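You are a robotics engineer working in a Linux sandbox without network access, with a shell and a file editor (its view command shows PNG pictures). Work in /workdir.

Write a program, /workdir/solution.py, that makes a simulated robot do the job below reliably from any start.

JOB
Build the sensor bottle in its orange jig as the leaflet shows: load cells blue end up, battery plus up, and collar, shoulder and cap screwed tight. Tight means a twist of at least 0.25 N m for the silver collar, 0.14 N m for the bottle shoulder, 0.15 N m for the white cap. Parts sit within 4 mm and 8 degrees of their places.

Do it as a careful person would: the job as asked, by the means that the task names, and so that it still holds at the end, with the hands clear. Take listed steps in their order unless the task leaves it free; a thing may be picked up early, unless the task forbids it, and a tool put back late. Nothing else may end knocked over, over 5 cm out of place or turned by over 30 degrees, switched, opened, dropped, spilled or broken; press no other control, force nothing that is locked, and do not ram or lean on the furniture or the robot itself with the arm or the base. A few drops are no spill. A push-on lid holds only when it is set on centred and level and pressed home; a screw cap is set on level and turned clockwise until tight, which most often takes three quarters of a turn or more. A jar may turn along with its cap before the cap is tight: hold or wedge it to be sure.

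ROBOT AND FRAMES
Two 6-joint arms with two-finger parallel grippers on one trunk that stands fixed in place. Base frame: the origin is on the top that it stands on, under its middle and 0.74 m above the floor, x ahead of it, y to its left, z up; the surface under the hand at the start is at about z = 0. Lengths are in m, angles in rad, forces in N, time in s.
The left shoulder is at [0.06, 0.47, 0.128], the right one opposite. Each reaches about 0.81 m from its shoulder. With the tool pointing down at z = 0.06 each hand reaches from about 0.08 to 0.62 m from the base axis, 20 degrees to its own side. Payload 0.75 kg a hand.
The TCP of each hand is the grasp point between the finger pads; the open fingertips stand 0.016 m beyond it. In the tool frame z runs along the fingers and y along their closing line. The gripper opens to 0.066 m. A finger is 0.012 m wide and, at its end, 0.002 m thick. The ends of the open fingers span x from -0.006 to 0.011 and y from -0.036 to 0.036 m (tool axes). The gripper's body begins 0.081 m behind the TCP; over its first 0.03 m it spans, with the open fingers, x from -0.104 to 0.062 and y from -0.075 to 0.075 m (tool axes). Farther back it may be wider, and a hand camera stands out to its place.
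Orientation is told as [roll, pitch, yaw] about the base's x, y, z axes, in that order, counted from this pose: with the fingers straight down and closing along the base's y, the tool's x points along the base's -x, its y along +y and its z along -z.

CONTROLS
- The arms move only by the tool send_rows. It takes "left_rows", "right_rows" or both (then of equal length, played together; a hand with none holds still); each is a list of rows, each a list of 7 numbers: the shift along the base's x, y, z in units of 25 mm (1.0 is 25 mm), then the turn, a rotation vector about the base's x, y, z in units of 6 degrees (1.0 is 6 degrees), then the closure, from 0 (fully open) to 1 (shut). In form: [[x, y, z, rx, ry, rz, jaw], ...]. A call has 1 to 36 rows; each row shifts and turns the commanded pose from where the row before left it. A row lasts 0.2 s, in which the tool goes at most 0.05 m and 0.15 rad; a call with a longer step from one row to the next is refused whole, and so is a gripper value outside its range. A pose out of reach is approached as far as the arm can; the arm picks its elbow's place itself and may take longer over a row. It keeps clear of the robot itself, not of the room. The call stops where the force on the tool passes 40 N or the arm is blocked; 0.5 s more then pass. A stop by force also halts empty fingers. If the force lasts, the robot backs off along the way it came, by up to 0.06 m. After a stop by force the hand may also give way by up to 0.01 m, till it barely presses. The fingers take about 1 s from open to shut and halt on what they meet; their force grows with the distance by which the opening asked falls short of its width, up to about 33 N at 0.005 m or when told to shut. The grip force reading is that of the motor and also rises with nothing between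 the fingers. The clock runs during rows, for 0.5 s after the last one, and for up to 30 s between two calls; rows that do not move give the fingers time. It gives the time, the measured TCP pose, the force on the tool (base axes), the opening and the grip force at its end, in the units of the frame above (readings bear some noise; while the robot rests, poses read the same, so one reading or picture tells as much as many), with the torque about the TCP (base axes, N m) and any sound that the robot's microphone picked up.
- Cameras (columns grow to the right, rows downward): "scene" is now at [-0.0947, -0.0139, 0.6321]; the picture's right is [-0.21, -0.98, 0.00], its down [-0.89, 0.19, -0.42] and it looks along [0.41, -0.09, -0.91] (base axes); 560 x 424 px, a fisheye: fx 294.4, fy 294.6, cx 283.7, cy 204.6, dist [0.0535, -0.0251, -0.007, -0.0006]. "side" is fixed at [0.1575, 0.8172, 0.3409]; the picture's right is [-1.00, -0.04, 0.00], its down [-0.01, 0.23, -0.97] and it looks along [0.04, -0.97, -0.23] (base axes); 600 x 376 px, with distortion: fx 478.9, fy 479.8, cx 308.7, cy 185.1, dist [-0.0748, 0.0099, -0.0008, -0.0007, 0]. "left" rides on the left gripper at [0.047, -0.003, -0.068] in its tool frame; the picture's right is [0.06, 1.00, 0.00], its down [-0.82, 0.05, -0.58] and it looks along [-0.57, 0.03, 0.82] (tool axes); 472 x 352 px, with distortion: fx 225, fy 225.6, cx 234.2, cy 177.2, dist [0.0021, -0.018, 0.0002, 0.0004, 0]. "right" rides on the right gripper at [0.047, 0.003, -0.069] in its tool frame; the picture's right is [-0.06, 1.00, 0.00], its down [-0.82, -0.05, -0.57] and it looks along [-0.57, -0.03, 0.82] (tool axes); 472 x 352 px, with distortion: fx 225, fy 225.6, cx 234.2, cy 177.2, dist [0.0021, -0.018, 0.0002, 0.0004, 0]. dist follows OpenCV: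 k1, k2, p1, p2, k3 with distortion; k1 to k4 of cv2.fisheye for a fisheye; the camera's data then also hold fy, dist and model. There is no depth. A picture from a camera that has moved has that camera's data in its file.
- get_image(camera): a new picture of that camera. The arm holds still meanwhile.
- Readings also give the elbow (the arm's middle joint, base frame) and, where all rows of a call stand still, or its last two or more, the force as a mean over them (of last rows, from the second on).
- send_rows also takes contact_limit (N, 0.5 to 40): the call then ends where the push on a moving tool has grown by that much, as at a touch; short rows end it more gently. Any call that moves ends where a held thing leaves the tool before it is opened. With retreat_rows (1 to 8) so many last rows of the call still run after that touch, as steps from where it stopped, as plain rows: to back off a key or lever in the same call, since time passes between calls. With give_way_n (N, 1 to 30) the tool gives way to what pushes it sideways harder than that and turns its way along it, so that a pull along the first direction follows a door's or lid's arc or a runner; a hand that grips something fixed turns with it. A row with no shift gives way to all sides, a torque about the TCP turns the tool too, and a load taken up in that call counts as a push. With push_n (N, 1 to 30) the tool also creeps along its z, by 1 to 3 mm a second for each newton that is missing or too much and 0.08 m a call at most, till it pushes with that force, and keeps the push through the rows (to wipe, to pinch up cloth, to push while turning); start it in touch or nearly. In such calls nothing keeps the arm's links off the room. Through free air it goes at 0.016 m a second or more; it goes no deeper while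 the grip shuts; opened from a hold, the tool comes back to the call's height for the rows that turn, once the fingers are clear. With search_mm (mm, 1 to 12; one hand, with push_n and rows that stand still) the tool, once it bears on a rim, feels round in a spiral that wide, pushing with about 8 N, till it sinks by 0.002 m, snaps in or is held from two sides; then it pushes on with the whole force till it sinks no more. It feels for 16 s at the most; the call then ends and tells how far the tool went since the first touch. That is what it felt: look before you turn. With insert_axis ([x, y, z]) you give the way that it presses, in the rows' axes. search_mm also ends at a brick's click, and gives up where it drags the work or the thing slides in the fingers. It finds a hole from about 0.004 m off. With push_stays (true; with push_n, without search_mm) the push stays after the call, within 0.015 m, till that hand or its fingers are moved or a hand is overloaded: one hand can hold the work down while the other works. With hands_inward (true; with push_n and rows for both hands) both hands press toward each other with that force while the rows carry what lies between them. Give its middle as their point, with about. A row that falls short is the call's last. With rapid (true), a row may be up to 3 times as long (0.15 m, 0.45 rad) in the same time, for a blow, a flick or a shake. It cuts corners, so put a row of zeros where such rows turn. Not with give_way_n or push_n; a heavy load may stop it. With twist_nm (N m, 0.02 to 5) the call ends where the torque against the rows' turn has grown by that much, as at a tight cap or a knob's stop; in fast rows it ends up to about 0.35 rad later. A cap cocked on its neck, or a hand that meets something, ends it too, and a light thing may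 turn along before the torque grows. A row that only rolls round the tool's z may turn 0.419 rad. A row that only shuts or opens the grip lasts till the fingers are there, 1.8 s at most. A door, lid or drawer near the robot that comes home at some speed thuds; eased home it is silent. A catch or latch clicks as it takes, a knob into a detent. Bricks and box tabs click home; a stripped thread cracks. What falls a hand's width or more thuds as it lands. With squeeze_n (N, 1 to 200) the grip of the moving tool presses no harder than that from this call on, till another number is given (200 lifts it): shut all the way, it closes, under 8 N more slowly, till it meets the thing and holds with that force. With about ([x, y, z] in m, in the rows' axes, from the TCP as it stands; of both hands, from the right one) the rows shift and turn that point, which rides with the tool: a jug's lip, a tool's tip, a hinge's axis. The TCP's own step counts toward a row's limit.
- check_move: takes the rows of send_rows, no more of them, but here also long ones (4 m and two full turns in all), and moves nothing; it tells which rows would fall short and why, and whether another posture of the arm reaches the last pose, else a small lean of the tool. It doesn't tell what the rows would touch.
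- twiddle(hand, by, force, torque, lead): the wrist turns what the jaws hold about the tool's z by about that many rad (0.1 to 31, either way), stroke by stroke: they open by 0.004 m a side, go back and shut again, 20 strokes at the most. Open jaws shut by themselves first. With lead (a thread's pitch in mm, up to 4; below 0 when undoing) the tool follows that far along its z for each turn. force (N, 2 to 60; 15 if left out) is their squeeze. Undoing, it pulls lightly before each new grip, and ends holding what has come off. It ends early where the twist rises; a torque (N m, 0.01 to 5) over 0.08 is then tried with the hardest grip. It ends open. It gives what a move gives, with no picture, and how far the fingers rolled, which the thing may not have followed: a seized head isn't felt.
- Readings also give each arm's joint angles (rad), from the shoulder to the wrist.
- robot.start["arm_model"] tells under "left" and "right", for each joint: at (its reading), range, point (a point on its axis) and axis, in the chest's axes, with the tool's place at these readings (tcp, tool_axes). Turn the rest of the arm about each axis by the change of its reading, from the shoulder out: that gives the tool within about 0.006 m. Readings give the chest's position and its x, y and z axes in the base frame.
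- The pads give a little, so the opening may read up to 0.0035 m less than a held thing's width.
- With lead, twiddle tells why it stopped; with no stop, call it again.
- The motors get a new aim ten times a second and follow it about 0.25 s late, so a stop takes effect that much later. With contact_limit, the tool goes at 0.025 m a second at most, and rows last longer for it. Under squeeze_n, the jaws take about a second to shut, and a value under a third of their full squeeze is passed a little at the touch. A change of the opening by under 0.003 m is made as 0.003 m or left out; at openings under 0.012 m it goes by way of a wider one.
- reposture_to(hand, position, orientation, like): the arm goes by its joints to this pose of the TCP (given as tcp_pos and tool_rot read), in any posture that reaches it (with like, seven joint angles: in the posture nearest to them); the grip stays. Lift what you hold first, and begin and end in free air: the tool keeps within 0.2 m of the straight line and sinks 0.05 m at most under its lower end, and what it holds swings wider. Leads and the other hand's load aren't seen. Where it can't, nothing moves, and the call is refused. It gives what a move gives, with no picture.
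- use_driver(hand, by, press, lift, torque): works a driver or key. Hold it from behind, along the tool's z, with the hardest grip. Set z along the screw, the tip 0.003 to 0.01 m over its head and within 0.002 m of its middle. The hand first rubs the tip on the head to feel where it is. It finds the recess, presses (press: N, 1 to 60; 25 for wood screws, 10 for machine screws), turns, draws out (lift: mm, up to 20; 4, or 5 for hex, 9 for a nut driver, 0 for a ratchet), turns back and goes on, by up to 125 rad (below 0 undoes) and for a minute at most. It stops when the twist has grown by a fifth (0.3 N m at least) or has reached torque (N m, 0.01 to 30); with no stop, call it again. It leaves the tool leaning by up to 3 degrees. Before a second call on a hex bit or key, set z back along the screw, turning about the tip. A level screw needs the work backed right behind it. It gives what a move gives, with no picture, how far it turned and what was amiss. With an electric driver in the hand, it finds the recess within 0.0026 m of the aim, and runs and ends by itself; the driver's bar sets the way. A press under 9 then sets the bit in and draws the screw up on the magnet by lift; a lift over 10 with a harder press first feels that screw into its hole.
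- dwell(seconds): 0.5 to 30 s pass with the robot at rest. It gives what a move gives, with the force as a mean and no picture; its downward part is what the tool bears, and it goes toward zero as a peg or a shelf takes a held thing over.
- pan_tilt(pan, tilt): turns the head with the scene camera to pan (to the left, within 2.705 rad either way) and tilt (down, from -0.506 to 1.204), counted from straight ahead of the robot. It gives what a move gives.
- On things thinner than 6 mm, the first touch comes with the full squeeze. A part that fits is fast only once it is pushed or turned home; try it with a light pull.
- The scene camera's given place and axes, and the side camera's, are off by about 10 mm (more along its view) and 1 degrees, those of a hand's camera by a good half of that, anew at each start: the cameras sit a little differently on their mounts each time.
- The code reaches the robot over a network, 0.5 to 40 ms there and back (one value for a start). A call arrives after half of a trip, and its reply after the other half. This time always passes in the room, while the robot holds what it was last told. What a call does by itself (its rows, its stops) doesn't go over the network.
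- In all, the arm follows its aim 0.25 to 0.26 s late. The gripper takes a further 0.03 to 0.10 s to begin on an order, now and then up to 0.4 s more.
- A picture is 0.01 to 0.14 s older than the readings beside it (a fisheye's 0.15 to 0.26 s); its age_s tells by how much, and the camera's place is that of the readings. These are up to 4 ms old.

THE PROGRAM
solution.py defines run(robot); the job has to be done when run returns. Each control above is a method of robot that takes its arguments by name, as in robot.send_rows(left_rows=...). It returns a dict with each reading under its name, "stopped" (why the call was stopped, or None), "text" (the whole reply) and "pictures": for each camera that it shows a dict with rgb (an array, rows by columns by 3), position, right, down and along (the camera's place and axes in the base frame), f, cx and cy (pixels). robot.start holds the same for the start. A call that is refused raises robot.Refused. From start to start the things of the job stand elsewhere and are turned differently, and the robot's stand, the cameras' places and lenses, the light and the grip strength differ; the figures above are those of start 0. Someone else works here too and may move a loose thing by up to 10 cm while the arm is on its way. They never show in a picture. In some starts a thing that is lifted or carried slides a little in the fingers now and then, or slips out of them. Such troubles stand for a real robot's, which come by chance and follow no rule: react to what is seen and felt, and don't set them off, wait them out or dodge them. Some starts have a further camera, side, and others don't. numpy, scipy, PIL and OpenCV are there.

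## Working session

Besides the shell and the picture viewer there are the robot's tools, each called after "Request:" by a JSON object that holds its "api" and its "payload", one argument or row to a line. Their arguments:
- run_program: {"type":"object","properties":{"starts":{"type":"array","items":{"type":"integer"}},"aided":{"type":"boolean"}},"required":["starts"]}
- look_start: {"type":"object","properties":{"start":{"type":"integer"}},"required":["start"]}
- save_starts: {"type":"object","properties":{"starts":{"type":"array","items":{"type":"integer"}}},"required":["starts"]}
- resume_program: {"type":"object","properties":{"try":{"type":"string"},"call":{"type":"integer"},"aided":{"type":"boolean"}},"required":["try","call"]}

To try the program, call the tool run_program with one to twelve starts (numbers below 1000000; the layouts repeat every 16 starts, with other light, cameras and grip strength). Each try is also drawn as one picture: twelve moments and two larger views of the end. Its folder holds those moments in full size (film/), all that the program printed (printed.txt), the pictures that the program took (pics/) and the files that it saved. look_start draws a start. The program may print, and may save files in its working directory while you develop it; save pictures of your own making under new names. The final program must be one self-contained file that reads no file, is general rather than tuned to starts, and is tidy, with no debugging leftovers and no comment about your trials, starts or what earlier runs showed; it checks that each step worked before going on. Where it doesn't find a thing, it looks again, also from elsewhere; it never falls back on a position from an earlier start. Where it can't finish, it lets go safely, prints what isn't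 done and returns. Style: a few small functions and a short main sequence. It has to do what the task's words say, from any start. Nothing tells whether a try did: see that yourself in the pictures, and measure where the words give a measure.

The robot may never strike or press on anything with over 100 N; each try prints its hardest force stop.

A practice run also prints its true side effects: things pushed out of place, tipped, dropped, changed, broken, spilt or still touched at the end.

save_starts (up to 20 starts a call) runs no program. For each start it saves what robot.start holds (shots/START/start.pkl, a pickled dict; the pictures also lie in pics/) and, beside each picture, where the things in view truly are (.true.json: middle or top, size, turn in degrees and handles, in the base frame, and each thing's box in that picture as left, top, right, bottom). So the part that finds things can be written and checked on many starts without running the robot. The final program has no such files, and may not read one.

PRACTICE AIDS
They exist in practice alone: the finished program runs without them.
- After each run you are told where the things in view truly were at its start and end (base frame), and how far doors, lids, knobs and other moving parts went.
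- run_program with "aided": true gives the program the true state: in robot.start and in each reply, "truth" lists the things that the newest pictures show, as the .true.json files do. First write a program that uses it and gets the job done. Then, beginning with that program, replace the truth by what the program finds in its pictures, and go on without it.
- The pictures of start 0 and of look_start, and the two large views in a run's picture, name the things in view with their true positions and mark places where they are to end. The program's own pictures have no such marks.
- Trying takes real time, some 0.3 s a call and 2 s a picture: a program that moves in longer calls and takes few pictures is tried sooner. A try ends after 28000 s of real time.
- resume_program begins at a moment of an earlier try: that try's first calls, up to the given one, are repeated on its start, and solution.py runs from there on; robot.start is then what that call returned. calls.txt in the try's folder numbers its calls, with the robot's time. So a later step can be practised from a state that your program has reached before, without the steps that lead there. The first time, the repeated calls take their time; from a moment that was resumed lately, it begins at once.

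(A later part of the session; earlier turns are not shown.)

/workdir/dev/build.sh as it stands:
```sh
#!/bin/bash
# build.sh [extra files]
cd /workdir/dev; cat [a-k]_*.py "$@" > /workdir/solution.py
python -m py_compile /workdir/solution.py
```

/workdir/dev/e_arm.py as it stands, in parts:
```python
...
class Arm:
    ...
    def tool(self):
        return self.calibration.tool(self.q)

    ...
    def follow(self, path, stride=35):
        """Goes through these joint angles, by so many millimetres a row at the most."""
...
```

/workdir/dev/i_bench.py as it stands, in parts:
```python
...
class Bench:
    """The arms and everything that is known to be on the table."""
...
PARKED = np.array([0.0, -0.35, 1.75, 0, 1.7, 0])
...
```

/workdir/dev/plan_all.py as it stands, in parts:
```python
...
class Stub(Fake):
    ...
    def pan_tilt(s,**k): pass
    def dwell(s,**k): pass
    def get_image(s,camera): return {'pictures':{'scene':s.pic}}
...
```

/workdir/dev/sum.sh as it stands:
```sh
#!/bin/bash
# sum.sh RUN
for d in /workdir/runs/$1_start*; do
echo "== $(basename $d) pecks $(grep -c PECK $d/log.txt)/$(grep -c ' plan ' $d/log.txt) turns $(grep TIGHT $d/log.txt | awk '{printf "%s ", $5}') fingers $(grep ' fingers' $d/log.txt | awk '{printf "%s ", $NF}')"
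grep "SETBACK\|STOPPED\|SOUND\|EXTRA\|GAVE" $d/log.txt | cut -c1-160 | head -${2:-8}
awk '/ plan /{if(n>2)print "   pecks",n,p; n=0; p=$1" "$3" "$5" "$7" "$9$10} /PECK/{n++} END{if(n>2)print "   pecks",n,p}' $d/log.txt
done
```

```bash
cd /workdir/dev; ./build.sh z_debug.py
```

```text
(no output)
```

Request:
{"api": "run_program", "payload": {
  "starts": [74,75,76,77,78,79,80,81,82,83,84,85],
  "aided": true
}}

```text
start 74: the program ran to its end; ended at 10 s after 3 calls; force stops 0; side effects: none; picture: runs/049_start74/film.png
truly, at the start (base frame, m): load cell middle [0.275, 0.327, 0.038], turned 0.0 degrees; black grip pad middle [0.331, 0.327, 0.051], turned 180.0 degrees; load cell middle [0.275, 0.272, 0.038], turned 0.0 degrees; black grip pad middle [0.331, 0.272, 0.051], turned 180.0 degrees; load cell middle [0.275, 0.217, 0.038], turned 0.0 degrees; black grip pad middle [0.331, 0.217, 0.051], turned 180.0 degrees; load cell middle [0.275, 0.162, 0.038], turned 0.0 degrees; black grip pad middle [0.331, 0.162, 0.051], turned 180.0 degrees; brass weight middle [0.37, -0.075, 0.062], turned -90.0 degrees; purple sensor board middle [0.336, -0.184, 0.007], turned 43.0 degrees; yellow battery middle [0.463, -0.047, 0.011], turned 69.0 degrees; teal light ring middle [0.179, -0.153, 0.005], turned 24.0 degrees; silver collar middle [0.148, -0.011, 0.015], turned 15.0 degrees; bottle shoulder middle [0.457, 0.066, 0.025], turned 10.0 degrees; white cap middle [0.427, -0.128, 0.009], turned -178.0 degrees; bottle frame middle [0.305, 0.03, 0.066], turned -90.0 degrees
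truly, at the end (base frame, m): load cell middle [0.275, 0.327, 0.038], turned 0.0 degrees; black grip pad middle [0.331, 0.327, 0.051], turned 180.0 degrees; load cell middle [0.275, 0.272, 0.038], turned 0.0 degrees; black grip pad middle [0.331, 0.272, 0.051], turned 180.0 degrees; load cell middle [0.275, 0.217, 0.038], turned 0.0 degrees; black grip pad middle [0.331, 0.217, 0.051], turned 180.0 degrees; load cell middle [0.275, 0.162, 0.038], turned 0.0 degrees; black grip pad middle [0.331, 0.162, 0.051], turned 180.0 degrees; brass weight middle [0.37, -0.075, 0.062], turned -90.0 degrees; purple sensor board middle [0.336, -0.184, 0.007], turned 43.0 degrees; yellow battery middle [0.463, -0.047, 0.011], turned 69.0 degrees; teal light ring middle [0.179, -0.153, 0.005], turned 24.0 degrees; silver collar middle [0.148, -0.011, 0.015], turned 15.0 degrees; bottle shoulder middle [0.457, 0.066, 0.025], turned 10.0 degrees; white cap middle [0.427, -0.128, 0.009], turned -178.0 degrees; oscilloscope scale knob middle [0.559, -0.495, 0.115], turned to 0.0 degrees (shut 0.0, open 270.0)
truly, parts that move: oscilloscope scale knob turns from 0 (shut) to 270 (open) degrees: 0 at the start, 0 to 0 on the way, 0 at the end
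Stopped, as the right arm stopped: stopped in row 25 (right hand): the arm was blocked; the commanded pose is now the measured one.  Not done: weight, cell, pad, collar, board, battery, shoulder, ring, cap.

start 75: the program ran to its end; ended at 1614 s after 1456 calls; force stops 0; side effects: none; picture: runs/049_start75/film.png
truly, at the start (base frame, m): load cell middle [0.225, 0.277, 0.038], turned 0.0 degrees; black grip pad middle [0.281, 0.277, 0.051], turned 180.0 degrees; load cell middle [0.225, 0.222, 0.038], turned 0.0 degrees; black grip pad middle [0.281, 0.222, 0.051], turned 180.0 degrees; load cell middle [0.225, 0.167, 0.038], turned 0.0 degrees; black grip pad middle [0.281, 0.167, 0.051], turned 180.0 degrees; load cell middle [0.225, 0.112, 0.038], turned 0.0 degrees; black grip pad middle [0.281, 0.112, 0.051], turned 180.0 degrees; brass weight middle [0.32, -0.125, 0.062], turned -90.0 degrees; purple sensor board middle [0.329, -0.352, 0.007], turned -30.0 degrees; yellow battery middle [0.419, -0.192, 0.011], turned -85.0 degrees; teal light ring middle [0.308, -0.27, 0.005], turned 10.0 degrees; silver collar middle [0.389, -0.056, 0.015], turned -80.0 degrees; bottle shoulder middle [0.154, -0.055, 0.025], turned 12.0 degrees; white cap middle [0.233, -0.416, 0.009], turned -82.0 degrees; bottle frame middle [0.255, -0.02, 0.066], turned -90.0 degrees
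truly, at the end (base frame, m): load cell middle [0.238, -0.02, 0.058], turned 179.0 degrees; black grip pad middle [0.281, -0.021, 0.072], turned -2.0 degrees; load cell middle [0.271, -0.02, 0.058], turned -1.0 degrees; black grip pad middle [0.256, 0.006, 0.072], turned 88.0 degrees; load cell middle [0.255, -0.004, 0.058], turned -91.0 degrees; black grip pad middle [0.229, -0.019, 0.072], turned 179.0 degrees; load cell middle [0.254, -0.037, 0.058], turned 89.0 degrees; black grip pad middle [0.254, -0.046, 0.072], turned -90.0 degrees; brass weight middle [0.255, -0.02, 0.082], turned -78.0 degrees; purple sensor board middle [0.255, -0.02, 0.147], turned -3.0 degrees; yellow battery middle [0.255, -0.019, 0.153], turned -132.0 degrees; teal light ring middle [0.254, -0.02, 0.186], turned 37.0 degrees; silver collar middle [0.255, -0.02, 0.131], turned -76.0 degrees; bottle shoulder middle [0.255, -0.02, 0.163], turned -6.0 degrees; white cap middle [0.255, -0.02, 0.198], turned -51.0 degrees; oscilloscope scale knob middle [0.509, -0.545, 0.115], turned to 0.0 degrees (shut 0.0, open 270.0)
truly, parts that move: oscilloscope scale knob turns from 0 (shut) to 270 (open) degrees: 0 at the start, 0 to 0 on the way, 0 at the end; oscilloscope power button slides from 0 (shut) to 2 (open) mm: -0 at the start, -0 to -0 on the way, -0 at the end; oscilloscope level knob turns from 0 (shut) to 270 (open) degrees: 0 at the start, 0 to 0 on the way, 0 at the end

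start 76: the program ran to its end; ended at 1626 s after 1417 calls; force stops 0; side effects: none; picture: runs/049_start76/film.png
truly, at the start (base frame, m): load cell middle [0.225, 0.328, 0.038], turned 0.0 degrees; black grip pad middle [0.281, 0.327, 0.051], turned 180.0 degrees; load cell middle [0.225, 0.273, 0.038], turned 0.0 degrees; black grip pad middle [0.281, 0.272, 0.051], turned 180.0 degrees; load cell middle [0.225, 0.218, 0.038], turned 0.0 degrees; black grip pad middle [0.281, 0.217, 0.051], turned 180.0 degrees; load cell middle [0.225, 0.163, 0.038], turned 0.0 degrees; black grip pad middle [0.281, 0.162, 0.051], turned 180.0 degrees; brass weight middle [0.32, -0.075, 0.062], turned -90.0 degrees; purple sensor board middle [0.291, -0.162, 0.007], turned -94.0 degrees; yellow battery middle [0.202, -0.102, 0.011], turned -147.0 degrees; teal light ring middle [0.24, -0.33, 0.005], turned 12.0 degrees; silver collar middle [0.113, 0.148, 0.015], turned 52.0 degrees; bottle shoulder middle [0.097, -0.017, 0.025], turned 130.0 degrees; white cap middle [0.15, -0.156, 0.009], turned -171.0 degrees; oscilloscope scale knob middle [0.509, -0.495, 0.115], turned to 0.0 degrees (shut 0.0, open 270.0)
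truly, at the end (base frame, m): load cell middle [0.239, 0.03, 0.058], turned 179.0 degrees; black grip pad middle [0.281, 0.029, 0.072], turned -2.0 degrees; load cell middle [0.272, 0.03, 0.058], turned -1.0 degrees; black grip pad middle [0.256, 0.056, 0.072], turned 89.0 degrees; load cell middle [0.255, 0.014, 0.058], turned -91.0 degrees; black grip pad middle [0.229, 0.03, 0.072], turned 180.0 degrees; load cell middle [0.255, 0.046, 0.058], turned -91.0 degrees; black grip pad middle [0.254, 0.004, 0.072], turned -92.0 degrees; brass weight middle [0.255, 0.03, 0.082], turned -73.0 degrees; purple sensor board middle [0.255, 0.029, 0.147], turned -65.0 degrees; yellow battery middle [0.255, 0.029, 0.153], turned -172.0 degrees; teal light ring middle [0.255, 0.03, 0.186], turned 120.0 degrees; silver collar middle [0.255, 0.03, 0.131], turned 52.0 degrees; bottle shoulder middle [0.255, 0.03, 0.163], turned 167.0 degrees; white cap middle [0.255, 0.03, 0.198], turned 150.0 degrees; oscilloscope scale knob middle [0.509, -0.495, 0.115], turned to 0.0 degrees (shut 0.0, open 270.0)
truly, parts that move: oscilloscope scale knob turns from 0 (shut) to 270 (open) degrees: 0 at the start, 0 to 0 on the way, 0 at the end; oscilloscope level knob turns from 0 (shut) to 270 (open) degrees: 0 at the start, 0 to 0 on the way, 0 at the end

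start 77: the program ran to its end; ended at 1603 s after 1406 calls; force stops 0; side effects: none; picture: runs/049_start77/film.png
truly, at the start (base frame, m): load cell middle [0.225, 0.277, 0.038], turned 0.0 degrees; black grip pad middle [0.281, 0.277, 0.051], turned 180.0 degrees; load cell middle [0.225, 0.222, 0.038], turned 0.0 degrees; black grip pad middle [0.281, 0.222, 0.051], turned 180.0 degrees; load cell middle [0.225, 0.167, 0.038], turned 0.0 degrees; black grip pad middle [0.281, 0.167, 0.051], turned 180.0 degrees; load cell middle [0.225, 0.112, 0.038], turned 0.0 degrees; black grip pad middle [0.281, 0.112, 0.051], turned 180.0 degrees; brass weight middle [0.32, -0.125, 0.062], turned -90.0 degrees; purple sensor board middle [0.438, -0.371, 0.007], turned -126.0 degrees; yellow battery middle [0.16, 0.022, 0.011], turned -5.0 degrees; teal light ring middle [0.37, -0.064, 0.005], turned 116.0 degrees; silver collar middle [0.377, 0.038, 0.015], turned -53.0 degrees; bottle shoulder middle [0.17, -0.107, 0.025], turned 25.0 degrees; white cap middle [0.257, -0.143, 0.009], turned -19.0 degrees; bottle frame middle [0.255, -0.02, 0.066], turned -90.0 degrees
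truly, at the end (base frame, m): load cell middle [0.238, -0.02, 0.058], turned 179.0 degrees; black grip pad middle [0.281, -0.021, 0.072], turned -2.0 degrees; load cell middle [0.271, -0.02, 0.058], turned -1.0 degrees; black grip pad middle [0.229, -0.019, 0.072], turned 178.0 degrees; load cell middle [0.255, -0.003, 0.058], turned -91.0 degrees; black grip pad middle [0.256, 0.006, 0.072], turned 88.0 degrees; load cell middle [0.255, -0.036, 0.058], turned 89.0 degrees; black grip pad middle [0.255, -0.046, 0.072], turned -92.0 degrees; brass weight middle [0.255, -0.02, 0.082], turned -64.0 degrees; purple sensor board middle [0.256, -0.02, 0.147], turned -124.0 degrees; yellow battery middle [0.256, -0.019, 0.153], turned 6.0 degrees; teal light ring middle [0.255, -0.02, 0.186], turned 158.0 degrees; silver collar middle [0.255, -0.02, 0.131], turned 158.0 degrees; bottle shoulder middle [0.255, -0.02, 0.163], turned 98.0 degrees; white cap middle [0.255, -0.02, 0.198], turned 75.0 degrees; oscilloscope scale knob middle [0.509, -0.545, 0.115], turned to 0.0 degrees (shut 0.0, open 270.0)
truly, parts that move: oscilloscope scale knob turns from 0 (shut) to 270 (open) degrees: 0 at the start, 0 to 0 on the way, 0 at the end; oscilloscope power button slides from 0 (shut) to 2 (open) mm: -0 at the start, -0 to -0 on the way, -0 at the end

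start 78: the program ran to its end; ended at 1538 s after 1363 calls; force stops 0; side effects: none; picture: runs/049_start78/film.png
truly, at the start (base frame, m): load cell middle [0.125, 0.278, 0.038], turned 0.0 degrees; black grip pad middle [0.181, 0.277, 0.051], turned 180.0 degrees; load cell middle [0.125, 0.223, 0.038], turned 0.0 degrees; black grip pad middle [0.181, 0.222, 0.051], turned 180.0 degrees; load cell middle [0.125, 0.168, 0.038], turned 0.0 degrees; black grip pad middle [0.181, 0.168, 0.051], turned 180.0 degrees; load cell middle [0.125, 0.113, 0.038], turned 0.0 degrees; black grip pad middle [0.181, 0.112, 0.051], turned 180.0 degrees; brass weight middle [0.22, -0.125, 0.062], turned -90.0 degrees; purple sensor board middle [0.124, -0.317, 0.007], turned 20.0 degrees; yellow battery middle [-0.003, -0.129, 0.011], turned 166.0 degrees; teal light ring middle [0.284, -0.254, 0.005], turned -75.0 degrees; silver collar middle [0.313, 0.062, 0.015], turned 108.0 degrees; bottle shoulder middle [-0.073, -0.176, 0.025], turned -41.0 degrees; white cap middle [-0.064, -0.322, 0.009], turned -86.0 degrees; oscilloscope scale knob middle [0.409, -0.545, 0.115], turned to 0.0 degrees (shut 0.0, open 270.0)
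truly, at the end (base frame, m): load cell middle [0.171, -0.021, 0.058], turned -1.0 degrees; black grip pad middle [0.181, -0.021, 0.072], turned -2.0 degrees; load cell middle [0.155, -0.037, 0.058], turned -91.0 degrees; black grip pad middle [0.154, -0.046, 0.072], turned -91.0 degrees; load cell middle [0.138, -0.02, 0.058], turned -1.0 degrees; black grip pad middle [0.156, 0.006, 0.072], turned 89.0 degrees; load cell middle [0.155, -0.004, 0.058], turned -91.0 degrees; black grip pad middle [0.129, -0.02, 0.072], turned 179.0 degrees; brass weight middle [0.155, -0.02, 0.082], turned -90.0 degrees; purple sensor board middle [0.155, -0.02, 0.147], turned -99.0 degrees; yellow battery middle [0.154, -0.02, 0.153], turned 153.0 degrees; teal light ring middle [0.155, -0.02, 0.186], turned -50.0 degrees; silver collar middle [0.155, -0.02, 0.131], turned 81.0 degrees; bottle shoulder middle [0.155, -0.02, 0.163], turned -83.0 degrees; white cap middle [0.155, -0.02, 0.198], turned -142.0 degrees; oscilloscope scale knob middle [0.409, -0.545, 0.115], turned to 0.0 degrees (shut 0.0, open 270.0)
truly, parts that move: oscilloscope scale knob turns from 0 (shut) to 270 (open) degrees: 0 at the start, 0 to 0 on the way, 0 at the end; oscilloscope power button slides from 0 (shut) to 2 (open) mm: -0 at the start, -0 to -0 on the way, -0 at the end

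start 79: the program ran to its end; ended at 1663 s after 1470 calls; force stops 0; side effects: none; picture: runs/049_start79/film.png
truly, at the start (base frame, m): load cell middle [0.175, 0.328, 0.038], turned 0.0 degrees; black grip pad middle [0.231, 0.327, 0.051], turned 180.0 degrees; load cell middle [0.175, 0.273, 0.038], turned 0.0 degrees; black grip pad middle [0.231, 0.272, 0.051], turned 180.0 degrees; load cell middle [0.175, 0.218, 0.038], turned 0.0 degrees; black grip pad middle [0.231, 0.217, 0.051], turned 180.0 degrees; load cell middle [0.175, 0.163, 0.038], turned 0.0 degrees; black grip pad middle [0.231, 0.162, 0.051], turned 180.0 degrees; brass weight middle [0.27, -0.075, 0.062], turned -90.0 degrees; purple sensor board middle [0.056, -0.319, 0.007], turned 96.0 degrees; yellow battery middle [0.364, -0.153, 0.011], turned -69.0 degrees; teal light ring middle [0.253, -0.319, 0.005], turned 147.0 degrees; silver collar middle [0.122, -0.106, 0.015], turned -143.0 degrees; bottle shoulder middle [-0.057, -0.153, 0.025], turned 114.0 degrees; white cap middle [0.108, 0.038, 0.009], turned -142.0 degrees; oscilloscope scale knob middle [0.459, -0.495, 0.115], turned to 0.0 degrees (shut 0.0, open 270.0)
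truly, at the end (base frame, m): load cell middle [0.189, 0.03, 0.058], turned 179.0 degrees; black grip pad middle [0.231, 0.03, 0.072], turned -1.0 degrees; load cell middle [0.222, 0.03, 0.058], turned -1.0 degrees; black grip pad middle [0.179, 0.03, 0.072], turned 180.0 degrees; load cell middle [0.205, 0.013, 0.058], turned -91.0 degrees; black grip pad middle [0.204, 0.004, 0.072], turned -91.0 degrees; load cell middle [0.205, 0.047, 0.058], turned -91.0 degrees; black grip pad middle [0.206, 0.056, 0.072], turned 89.0 degrees; brass weight middle [0.205, 0.03, 0.082], turned -71.0 degrees; purple sensor board middle [0.205, 0.031, 0.147], turned -70.0 degrees; yellow battery middle [0.205, 0.031, 0.153], turned -101.0 degrees; teal light ring middle [0.205, 0.031, 0.186], turned 142.0 degrees; silver collar middle [0.205, 0.03, 0.131], turned -168.0 degrees; bottle shoulder middle [0.205, 0.03, 0.163], turned -44.0 degrees; white cap middle [0.205, 0.03, 0.198], turned -123.0 degrees; oscilloscope scale knob middle [0.459, -0.495, 0.115], turned to 0.0 degrees (shut 0.0, open 270.0)
truly, parts that move: oscilloscope scale knob turns from 0 (shut) to 270 (open) degrees: 0 at the start, 0 to 0 on the way, 0 at the end; oscilloscope level knob turns from 0 (shut) to 270 (open) degrees: 0 at the start, 0 to 0 on the way, 0 at the end

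start 80: the program ran to its end; ended at 1623 s after 1383 calls; force stops 0; side effects: none; picture: runs/049_start80/film.png
truly, at the start (base frame, m): load cell middle [0.225, 0.277, 0.038], turned 0.0 degrees; black grip pad middle [0.281, 0.277, 0.051], turned 180.0 degrees; load cell middle [0.225, 0.222, 0.038], turned 0.0 degrees; black grip pad middle [0.281, 0.222, 0.051], turned 180.0 degrees; load cell middle [0.225, 0.167, 0.038], turned 0.0 degrees; black grip pad middle [0.281, 0.167, 0.051], turned 180.0 degrees; load cell middle [0.225, 0.112, 0.038], turned 0.0 degrees; black grip pad middle [0.281, 0.112, 0.051], turned 180.0 degrees; brass weight middle [0.32, -0.125, 0.062], turned -90.0 degrees; purple sensor board middle [0.304, -0.31, 0.007], turned -175.0 degrees; yellow battery middle [0.205, -0.256, 0.011], turned 74.0 degrees; teal light ring middle [0.118, -0.112, 0.005], turned 55.0 degrees; silver collar middle [0.147, 0.007, 0.015], turned 7.0 degrees; bottle shoulder middle [0.362, -0.014, 0.025], turned 66.0 degrees; white cap middle [0.192, -0.125, 0.009], turned -129.0 degrees; bottle frame middle [0.255, -0.02, 0.066], turned -90.0 degrees
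truly, at the end (base frame, m): load cell middle [0.272, -0.02, 0.058], turned -1.0 degrees; black grip pad middle [0.281, -0.021, 0.072], turned -2.0 degrees; load cell middle [0.239, -0.02, 0.058], turned 179.0 degrees; black grip pad middle [0.256, 0.006, 0.072], turned 88.0 degrees; load cell middle [0.255, -0.004, 0.058], turned -91.0 degrees; black grip pad middle [0.229, -0.019, 0.072], turned 179.0 degrees; load cell middle [0.255, -0.036, 0.058], turned 89.0 degrees; black grip pad middle [0.255, -0.046, 0.072], turned -91.0 degrees; brass weight middle [0.255, -0.02, 0.082], turned -81.0 degrees; purple sensor board middle [0.255, -0.02, 0.147], turned -133.0 degrees; yellow battery middle [0.255, -0.02, 0.153], turned 55.0 degrees; teal light ring middle [0.255, -0.02, 0.186], turned 38.0 degrees; silver collar middle [0.255, -0.02, 0.131], turned -82.0 degrees; bottle shoulder middle [0.255, -0.02, 0.163], turned 168.0 degrees; white cap middle [0.255, -0.02, 0.198], turned 173.0 degrees; oscilloscope scale knob middle [0.509, -0.545, 0.115], turned to 0.0 degrees (shut 0.0, open 270.0)
truly, parts that move: oscilloscope scale knob turns from 0 (shut) to 270 (open) degrees: 0 at the start, 0 to 0 on the way, 0 at the end

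start 81: the program ran to its end; ended at 1646 s after 1399 calls; force stops 0; side effects: none; picture: runs/049_start81/film.png
truly, at the start (base frame, m): load cell middle [0.225, 0.277, 0.038], turned 0.0 degrees; black grip pad middle [0.281, 0.277, 0.051], turned 180.0 degrees; load cell middle [0.225, 0.222, 0.038], turned 0.0 degrees; black grip pad middle [0.281, 0.222, 0.051], turned 180.0 degrees; load cell middle [0.225, 0.167, 0.038], turned 0.0 degrees; black grip pad middle [0.281, 0.167, 0.051], turned 180.0 degrees; load cell middle [0.225, 0.112, 0.038], turned 0.0 degrees; black grip pad middle [0.281, 0.112, 0.051], turned 180.0 degrees; brass weight middle [0.32, -0.125, 0.062], turned -90.0 degrees; purple sensor board middle [0.381, 0.012, 0.007], turned 135.0 degrees; yellow battery middle [0.397, -0.059, 0.011], turned -1.0 degrees; teal light ring middle [0.106, -0.047, 0.005], turned -2.0 degrees; silver collar middle [0.023, -0.248, 0.015], turned 31.0 degrees; bottle shoulder middle [0.269, -0.312, 0.025], turned -138.0 degrees; white cap middle [0.185, -0.118, 0.009], turned 29.0 degrees; bottle frame middle [0.255, -0.02, 0.066], turned -90.0 degrees
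truly, at the end (base frame, m): load cell middle [0.239, -0.02, 0.058], turned 179.0 degrees; black grip pad middle [0.28, -0.021, 0.072], turned -1.0 degrees; load cell middle [0.271, -0.02, 0.058], turned -1.0 degrees; black grip pad middle [0.255, 0.006, 0.072], turned 89.0 degrees; load cell middle [0.255, -0.004, 0.058], turned -91.0 degrees; black grip pad middle [0.229, -0.02, 0.072], turned 179.0 degrees; load cell middle [0.255, -0.037, 0.058], turned 89.0 degrees; black grip pad middle [0.254, -0.045, 0.072], turned -91.0 degrees; brass weight middle [0.255, -0.02, 0.082], turned -79.0 degrees; purple sensor board middle [0.255, -0.02, 0.147], turned 135.0 degrees; yellow battery middle [0.256, -0.019, 0.153], turned -6.0 degrees; teal light ring middle [0.256, -0.02, 0.185], turned -33.0 degrees; silver collar middle [0.255, -0.02, 0.131], turned -67.0 degrees; bottle shoulder middle [0.255, -0.02, 0.163], turned -26.0 degrees; white cap middle [0.255, -0.02, 0.198], turned -126.0 degrees; oscilloscope scale knob middle [0.509, -0.545, 0.115], turned to 0.0 degrees (shut 0.0, open 270.0)
truly, parts that move: oscilloscope scale knob turns from 0 (shut) to 270 (open) degrees: 0 at the start, 0 to 0 on the way, 0 at the end; oscilloscope power button slides from 0 (shut) to 2 (open) mm: -0 at the start, -0 to -0 on the way, -0 at the end

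start 82: the program ran to its end; ended at 1682 s after 1484 calls; force stops 0; side effects: none; picture: runs/049_start82/film.png
truly, at the start (base frame, m): load cell middle [0.225, 0.378, 0.038], turned 0.0 degrees; black grip pad middle [0.281, 0.378, 0.051], turned 180.0 degrees; load cell middle [0.225, 0.323, 0.038], turned 0.0 degrees; black grip pad middle [0.281, 0.322, 0.051], turned 180.0 degrees; load cell middle [0.225, 0.268, 0.038], turned 0.0 degrees; black grip pad middle [0.281, 0.268, 0.051], turned 180.0 degrees; load cell middle [0.225, 0.213, 0.038], turned 0.0 degrees; black grip pad middle [0.281, 0.212, 0.051], turned 180.0 degrees; brass weight middle [0.32, -0.025, 0.062], turned -90.0 degrees; purple sensor board middle [0.089, -0.09, 0.007], turned -52.0 degrees; yellow battery middle [0.294, -0.14, 0.011], turned -60.0 degrees; teal light ring middle [0.237, -0.089, 0.005], turned 83.0 degrees; silver collar middle [0.129, 0.051, 0.015], turned -132.0 degrees; bottle shoulder middle [0.159, -0.324, 0.025], turned -63.0 degrees; white cap middle [0.452, -0.103, 0.009], turned 63.0 degrees; oscilloscope time knob middle [0.504, -0.486, 0.115], turned to 0.0 degrees (shut 0.0, open 270.0)
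truly, at the end (base frame, m): load cell middle [0.239, 0.08, 0.058], turned 179.0 degrees; black grip pad middle [0.255, 0.106, 0.072], turned 89.0 degrees; load cell middle [0.271, 0.08, 0.058], turned -1.0 degrees; black grip pad middle [0.281, 0.08, 0.072], turned 0.0 degrees; load cell middle [0.255, 0.064, 0.058], turned -91.0 degrees; black grip pad middle [0.255, 0.055, 0.072], turned -91.0 degrees; load cell middle [0.256, 0.097, 0.058], turned -91.0 degrees; black grip pad middle [0.23, 0.081, 0.072], turned 179.0 degrees; brass weight middle [0.255, 0.08, 0.082], turned -120.0 degrees; purple sensor board middle [0.255, 0.079, 0.147], turned 6.0 degrees; yellow battery middle [0.255, 0.079, 0.153], turned -79.0 degrees; teal light ring middle [0.255, 0.08, 0.185], turned 100.0 degrees; silver collar middle [0.255, 0.08, 0.131], turned -135.0 degrees; bottle shoulder middle [0.255, 0.08, 0.163], turned 165.0 degrees; white cap middle [0.255, 0.08, 0.198], turned 89.0 degrees; oscilloscope time knob middle [0.504, -0.486, 0.115], turned to 0.0 degrees (shut 0.0, open 270.0)
truly, parts that move: oscilloscope time knob turns from 0 (shut) to 270 (open) degrees: 0 at the start, 0 to 0 on the way, 0 at the end; oscilloscope scale knob turns from 0 (shut) to 270 (open) degrees: 0 at the start, 0 to 0 on the way, 0 at the end; oscilloscope level knob turns from 0 (shut) to 270 (open) degrees: 0 at the start, 0 to 0 on the way, 0 at the end; oscilloscope power button slides from 0 (shut) to 2 (open) mm: -0 at the start, -0 to -0 on the way, -0 at the end

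start 83: the program ran to its end; ended at 1668 s after 1485 calls; force stops 0; side effects: none; picture: runs/049_start83/film.png
truly, at the start (base frame, m): load cell middle [0.275, 0.178, 0.038], turned 0.0 degrees; black grip pad middle [0.331, 0.177, 0.051], turned 180.0 degrees; load cell middle [0.275, 0.123, 0.038], turned 0.0 degrees; black grip pad middle [0.331, 0.122, 0.051], turned 180.0 degrees; load cell middle [0.275, 0.068, 0.038], turned 0.0 degrees; black grip pad middle [0.331, 0.067, 0.051], turned 180.0 degrees; load cell middle [0.275, 0.013, 0.038], turned 0.0 degrees; black grip pad middle [0.331, 0.012, 0.051], turned 180.0 degrees; brass weight middle [0.37, -0.225, 0.062], turned -90.0 degrees; purple sensor board middle [0.154, -0.132, 0.007], turned -48.0 degrees; yellow battery middle [0.431, -0.204, 0.011], turned -153.0 degrees; teal light ring middle [0.254, -0.551, 0.005], turned -116.0 degrees; silver collar middle [0.425, -0.053, 0.015], turned -146.0 degrees; bottle shoulder middle [0.263, -0.436, 0.025], turned -138.0 degrees; white cap middle [0.272, -0.231, 0.009], turned 132.0 degrees; bottle frame middle [0.305, -0.12, 0.066], turned -90.0 degrees
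truly, at the end (base frame, m): load cell middle [0.305, -0.103, 0.058], turned -90.0 degrees; black grip pad middle [0.279, -0.119, 0.072], turned 178.0 degrees; load cell middle [0.289, -0.12, 0.058], turned 0.0 degrees; black grip pad middle [0.305, -0.094, 0.072], turned 89.0 degrees; load cell middle [0.305, -0.136, 0.058], turned 90.0 degrees; black grip pad middle [0.305, -0.146, 0.072], turned -91.0 degrees; load cell middle [0.322, -0.12, 0.058], turned 0.0 degrees; black grip pad middle [0.331, -0.12, 0.072], turned -1.0 degrees; brass weight middle [0.305, -0.12, 0.082], turned -61.0 degrees; purple sensor board middle [0.305, -0.119, 0.147], turned -45.0 degrees; yellow battery middle [0.305, -0.12, 0.153], turned -152.0 degrees; teal light ring middle [0.305, -0.119, 0.185], turned -44.0 degrees; silver collar middle [0.305, -0.12, 0.131], turned 116.0 degrees; bottle shoulder middle [0.305, -0.12, 0.162], turned -60.0 degrees; white cap middle [0.305, -0.12, 0.198], turned 155.0 degrees; oscilloscope scale knob middle [0.559, -0.645, 0.115], turned to 0.0 degrees (shut 0.0, open 270.0)
truly, parts that move: oscilloscope scale knob turns from 0 (shut) to 270 (open) degrees: 0 at the start, 0 to 0 on the way, 0 at the end; oscilloscope level knob turns from 0 (shut) to 270 (open) degrees: 0 at the start, 0 to 0 on the way, 0 at the end

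start 84: the program ran to its end; ended at 1699 s after 1459 calls; force stops 0; side effects: none; picture: runs/049_start84/film.png
truly, at the start (base frame, m): load cell middle [0.275, 0.227, 0.038], turned 0.0 degrees; black grip pad middle [0.331, 0.227, 0.051], turned 180.0 degrees; load cell middle [0.275, 0.172, 0.038], turned 0.0 degrees; black grip pad middle [0.331, 0.172, 0.051], turned 180.0 degrees; load cell middle [0.275, 0.117, 0.038], turned 0.0 degrees; black grip pad middle [0.331, 0.117, 0.051], turned 180.0 degrees; load cell middle [0.275, 0.062, 0.038], turned 0.0 degrees; black grip pad middle [0.331, 0.062, 0.051], turned 180.0 degrees; brass weight middle [0.37, -0.175, 0.062], turned -90.0 degrees; purple sensor board middle [0.109, -0.338, 0.007], turned 53.0 degrees; yellow battery middle [0.117, -0.083, 0.011], turned -64.0 degrees; teal light ring middle [0.426, -0.006, 0.005], turned 146.0 degrees; silver collar middle [0.191, -0.06, 0.015], turned 159.0 degrees; bottle shoulder middle [0.255, -0.333, 0.025], turned -92.0 degrees; white cap middle [0.162, -0.141, 0.009], turned -161.0 degrees; bottle frame middle [0.305, -0.07, 0.066], turned -90.0 degrees
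truly, at the end (base frame, m): load cell middle [0.288, -0.07, 0.058], turned -1.0 degrees; black grip pad middle [0.305, -0.045, 0.072], turned 88.0 degrees; load cell middle [0.305, -0.054, 0.058], turned -91.0 degrees; black grip pad middle [0.33, -0.071, 0.072], turned -1.0 degrees; load cell middle [0.305, -0.087, 0.058], turned 89.0 degrees; black grip pad middle [0.279, -0.07, 0.072], turned 179.0 degrees; load cell middle [0.321, -0.071, 0.058], turned 179.0 degrees; black grip pad middle [0.304, -0.096, 0.072], turned -92.0 degrees; brass weight middle [0.305, -0.071, 0.082], turned -67.0 degrees; purple sensor board middle [0.305, -0.071, 0.147], turned 145.0 degrees; yellow battery middle [0.305, -0.07, 0.153], turned -107.0 degrees; teal light ring middle [0.305, -0.07, 0.185], turned 145.0 degrees; silver collar middle [0.305, -0.07, 0.131], turned -32.0 degrees; bottle shoulder middle [0.305, -0.07, 0.162], turned -68.0 degrees; white cap middle [0.305, -0.07, 0.198], turned 177.0 degrees; oscilloscope scale knob middle [0.559, -0.595, 0.115], turned to 0.0 degrees (shut 0.0, open 270.0)
truly, parts that move: oscilloscope level knob turns from 0 (shut) to 270 (open) degrees: 0 at the start, 0 to 0 on the way, 0 at the end; oscilloscope scale knob turns from 0 (shut) to 270 (open) degrees: 0 at the start, 0 to 0 on the way, 0 at the end

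start 85: the program ran to its end; ended at 1661 s after 1446 calls; force stops 0; side effects: none; picture: runs/049_start85/film.png
truly, at the start (base frame, m): load cell middle [0.225, 0.227, 0.038], turned 0.0 degrees; black grip pad middle [0.281, 0.227, 0.051], turned 180.0 degrees; load cell middle [0.225, 0.172, 0.038], turned 0.0 degrees; black grip pad middle [0.281, 0.172, 0.051], turned 180.0 degrees; load cell middle [0.225, 0.117, 0.038], turned 0.0 degrees; black grip pad middle [0.281, 0.117, 0.051], turned 180.0 degrees; load cell middle [0.225, 0.062, 0.038], turned 0.0 degrees; black grip pad middle [0.281, 0.062, 0.051], turned 180.0 degrees; brass weight middle [0.32, -0.175, 0.062], turned -90.0 degrees; purple sensor board middle [0.137, -0.079, 0.007], turned -81.0 degrees; yellow battery middle [0.273, -0.333, 0.011], turned -31.0 degrees; teal light ring middle [0.181, -0.358, 0.005], turned -13.0 degrees; silver collar middle [0.381, 0.089, 0.015], turned -173.0 degrees; bottle shoulder middle [0.233, -0.234, 0.025], turned -112.0 degrees; white cap middle [0.148, -0.213, 0.009], turned 43.0 degrees; bottle frame middle [0.255, -0.07, 0.066], turned -90.0 degrees
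truly, at the end (base frame, m): load cell middle [0.239, -0.07, 0.058], turned 180.0 degrees; black grip pad middle [0.281, -0.07, 0.072], turned -2.0 degrees; load cell middle [0.255, -0.054, 0.058], turned -90.0 degrees; black grip pad middle [0.23, -0.07, 0.072], turned 179.0 degrees; load cell middle [0.255, -0.087, 0.058], turned -90.0 degrees; black grip pad middle [0.255, -0.096, 0.072], turned -90.0 degrees; load cell middle [0.272, -0.07, 0.058], turned 0.0 degrees; black grip pad middle [0.256, -0.045, 0.072], turned 89.0 degrees; brass weight middle [0.255, -0.07, 0.082], turned -57.0 degrees; purple sensor board middle [0.255, -0.07, 0.147], turned -153.0 degrees; yellow battery middle [0.255, -0.069, 0.153], turned -16.0 degrees; teal light ring middle [0.255, -0.07, 0.185], turned -135.0 degrees; silver collar middle [0.255, -0.07, 0.131], turned 47.0 degrees; bottle shoulder middle [0.255, -0.07, 0.162], turned -26.0 degrees; white cap middle [0.255, -0.07, 0.198], turned 17.0 degrees; oscilloscope scale knob middle [0.509, -0.595, 0.115], turned to 0.0 degrees (shut 0.0, open 270.0)
truly, parts that move: oscilloscope scale knob turns from 0 (shut) to 270 (open) degrees: 0 at the start, 0 to 0 on the way, 0 at the end
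```

```bash
cd /workdir; dev/sum.sh 049 4; cat runs/049_start74/calls.txt; python - <<'E'
import glob,json
for f in sorted(glob.glob('/workdir/runs/049_start74/pics/*')): print(f)
E
```

```text
== 049_start74 pecks 0/0 turns  fingers 
   2 STOPPED send_rows stopped in row 25 (right hand): the arm was blocked; the commanded pose is now the measured one
   2 EXTRA send_rows stops so far 1
   2 EXTRA send_rows stopped in row 25 (right hand) the arm was blocked; the commanded pose is now the measured one
   2 GAVE UP the right arm stopped: stopped in row 25 (right hand): the arm was blocked; the commanded pose is now the measured one
== 049_start75 pecks 18/17 turns 3.04 2.00 2.16  fingers 1.00/211 1.00/250 
== 049_start76 pecks 17/17 turns 3.04 2.01 2.09  fingers 1.00/233 1.00/228 
== 049_start77 pecks 18/17 turns 3.39 2.05 2.04  fingers 1.00/226 1.00/229 
== 049_start78 pecks 16/16 turns 3.05 1.98 2.05  fingers 1.00/215 1.00/226 
== 049_start79 pecks 21/17 turns 3.10 2.00 2.05  fingers 1.00/221 1.00/237 
   pecks 4 355 pad left t15 direct
== 049_start80 pecks 18/17 turns 3.07 1.99 2.04  fingers 1.00/258 1.00/197 
== 049_start81 pecks 17/18 turns 3.15 2.01 2.07  fingers 1.00/202 1.00/206 0)] 
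 203 SETBACK the fingers do not get round the cell [([0.225, 0.277, 0.038], 0.0, 0)]
== 049_start82 pecks 20/19 turns 3.08 2.01 2.03  fingers 1.00/251 1.00/202 
 959 STOPPED send_rows stopped in row 6 (left hand): the held thing left the tool; the commanded pose is now the measured one
 959 EXTRA send_rows stopped in row 6 (left hand) the held thing left the tool; the commanded pose is now the measured one
 959 SETBACK the left arm stopped: stopped in row 6 (left hand): the held thing left the tool; the commanded pose is now the measured one [([0.142, -0.036, 0.04
   pecks 3 420 pad left t15 direct
== 049_start83 pecks 19/18 turns 3.34 2.04 2.03  fingers 1.00/241 1.00/232 
== 049_start84 pecks 20/18 turns 3.33 2.01 2.03  fingers 1.00/248 0.99/246 
== 049_start85 pecks 18/17 turns 3.36 1.98 2.04  fingers 1.00/249 1.00/233 
1 3.4 s send_rows
2 9.5 s send_rows
3 10.2 s send_rows
/workdir/runs/049_start74/pics/000_left.json
/workdir/runs/049_start74/pics/000_left.png
/workdir/runs/049_start74/pics/000_right.json
/workdir/runs/049_start74/pics/000_right.png
/workdir/runs/049_start74/pics/000_scene.json
/workdir/runs/049_start74/pics/000_scene.png
/workdir/runs/049_start74/pics/000_side.json
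/workdir/runs/049_start74/pics/000_side.png
```

View /workdir/runs/049_start74/film.png

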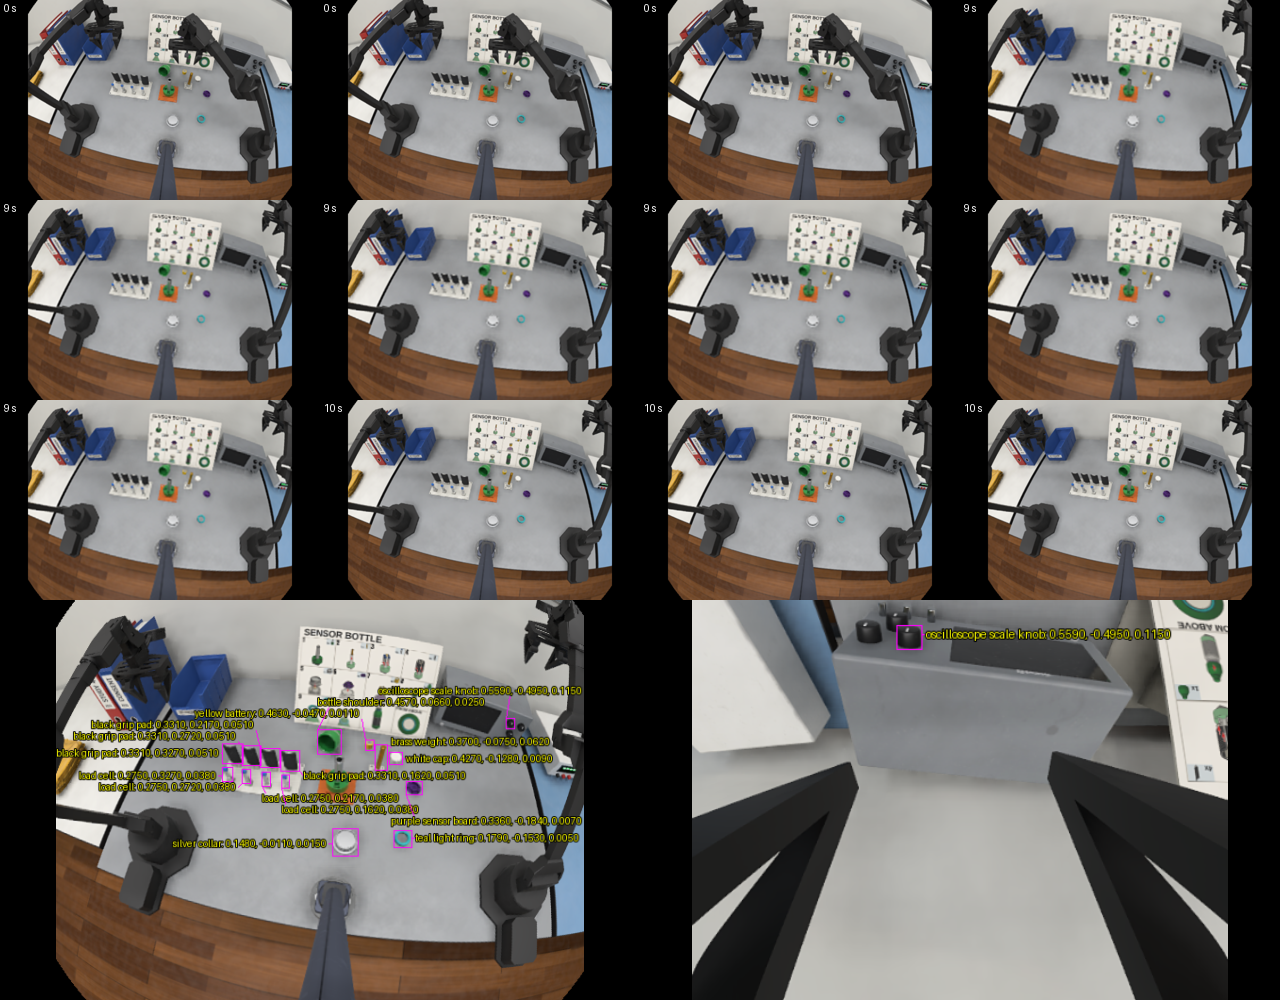

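```bash
cd /workdir/dev; cat > t11.py <<'E'

def run(robot):
    bench = Bench(robot)
    np.set_printoptions(precision=3)
    for arm in bench.arms:
        print(arm.side, "start", arm.q, arm.tool[:3, 3])
        try:
            arm.follow([np.r_[arm.q[0], PARKED[1:]], PARKED])
        except Setback as e:
            print(arm.reply["text"][:900])
        print(arm.side, arm.q, arm.tool[:3, 3], arm.reply[arm.side + "_force"], arm.reply[arm.side + "_elbow"])
    robot.pan_tilt(pan=-0.7, tilt=0.6)
    robot.dwell(seconds=0.5)
    robot.get_image(camera="scene")
    robot.get_image(camera="side")
E
./build.sh z_debug.py t11.py
```

```text
(no output)
```

Request:
{"api": "run_program", "payload": {
  "starts": [74]
}}

```text
start 74: the program ran to its end; ended at 12 s after 6 calls; force stops 0; side effects: none; picture: runs/050_start74/film.png
truly, at the start (base frame, m): load cell middle [0.275, 0.327, 0.038], turned 0.0 degrees; black grip pad middle [0.331, 0.327, 0.051], turned 180.0 degrees; load cell middle [0.275, 0.272, 0.038], turned 0.0 degrees; black grip pad middle [0.331, 0.272, 0.051], turned 180.0 degrees; load cell middle [0.275, 0.217, 0.038], turned 0.0 degrees; black grip pad middle [0.331, 0.217, 0.051], turned 180.0 degrees; load cell middle [0.275, 0.162, 0.038], turned 0.0 degrees; black grip pad middle [0.331, 0.162, 0.051], turned 180.0 degrees; brass weight middle [0.37, -0.075, 0.062], turned -90.0 degrees; purple sensor board middle [0.336, -0.184, 0.007], turned 43.0 degrees; yellow battery middle [0.463, -0.047, 0.011], turned 69.0 degrees; teal light ring middle [0.179, -0.153, 0.005], turned 24.0 degrees; silver collar middle [0.148, -0.011, 0.015], turned 15.0 degrees; bottle shoulder middle [0.457, 0.066, 0.025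], turned 10.0 degrees; white cap middle [0.427, -0.128, 0.009], turned -178.0 degrees; bottle frame middle [0.305, 0.03, 0.066], turned -90.0 degrees
truly, at the end (base frame, m): load cell middle [0.275, 0.327, 0.038], turned 0.0 degrees; black grip pad middle [0.331, 0.327, 0.051], turned 180.0 degrees; load cell middle [0.275, 0.272, 0.038], turned 0.0 degrees; black grip pad middle [0.331, 0.272, 0.051], turned 180.0 degrees; load cell middle [0.275, 0.217, 0.038], turned 0.0 degrees; black grip pad middle [0.331, 0.217, 0.051], turned 180.0 degrees; load cell middle [0.275, 0.162, 0.038], turned 0.0 degrees; black grip pad middle [0.331, 0.162, 0.051], turned 180.0 degrees; brass weight middle [0.37, -0.075, 0.062], turned -90.0 degrees; purple sensor board middle [0.336, -0.184, 0.007], turned 43.0 degrees; yellow battery middle [0.463, -0.047, 0.011], turned 69.0 degrees; teal light ring middle [0.179, -0.153, 0.005], turned 24.0 degrees; silver collar middle [0.148, -0.011, 0.015], turned 15.0 degrees; bottle shoulder middle [0.457, 0.066, 0.025], turned 10.0 degrees; white cap middle [0.427, -0.128, 0.009], turned -178.0 degrees; oscilloscope scale knob middle [0.559, -0.495, 0.115], turned to 0.0 degrees (shut 0.0, open 270.0)
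truly, parts that move: oscilloscope scale knob turns from 0 (shut) to 270 (open) degrees: 0 at the start, 0 to 0 on the way, 0 at the end
left start [ 0.642 -0.132  1.457  0.     1.837  0.638] [0.306 0.286 0.306]
left [ 0.007 -0.361  1.759 -0.005  1.693  0.001] [0.315 0.469 0.282] [2.2, -0.7, 1.0] [0.0102, 0.4701, 0.4299]
right start [0.979 0.841 0.256 0.003 2.083 0.972] [ 0.351 -0.036  0.221]
clock: 9.4
left_tcp_pos: [0.3155, 0.4699, 0.2819]
left_tool_rot: [0.005, -0.051, -0.004]
left_force: [0.9, 1.5, 0.6]
left_wrist_torque: [-0.07, 0.11, -0.03]
left_gripper_width: 0.066
left_finger_force: 0.0
left_joint angles: [0.003, -0.361, 0.0, 1.758, -0.005, 1.693, -0.002]
left_elbow: [0.0102, 0.4701, 0.4299]
right_tcp_pos: [0.5242, -0.4443, 0.3725]
right_tool_rot: [0.01, -0.25, 0.026]
right_force: [5.1, 0.0, 6.5]
right_wrist_torque: [-0.04, -0.06, -0.05]
right_gripper_width: 0.066
right_finger_force: 0.0
right_joint angles: [0.054, 0.642, 0.0, 0.035, 0.003, 2.215, 0.03]
right_elbow: [0.2869, -0.4579, 0.3331]
right joints allow a turn about the tool's z of: [0.0, 0.0]
chest position: [0.0, 0.0002, 0.1281]
chest axes: [[1.0, 0.0, 0.0], [0.0, 1.0, 0.0], [0.0, 0.0, 1.0]]
head pan, tilt: [0.176, 1.045]
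stops so far: 1
stopped in row 25 (right hand): the arm was blocked; the commanded pose 
right [0.054 0.48  0.363 0.004 2.048 0.028] [ 0.524 -0.444  0.373] [5.1, 0.0, 6.5] [0.2869, -0.4579, 0.3331]
```

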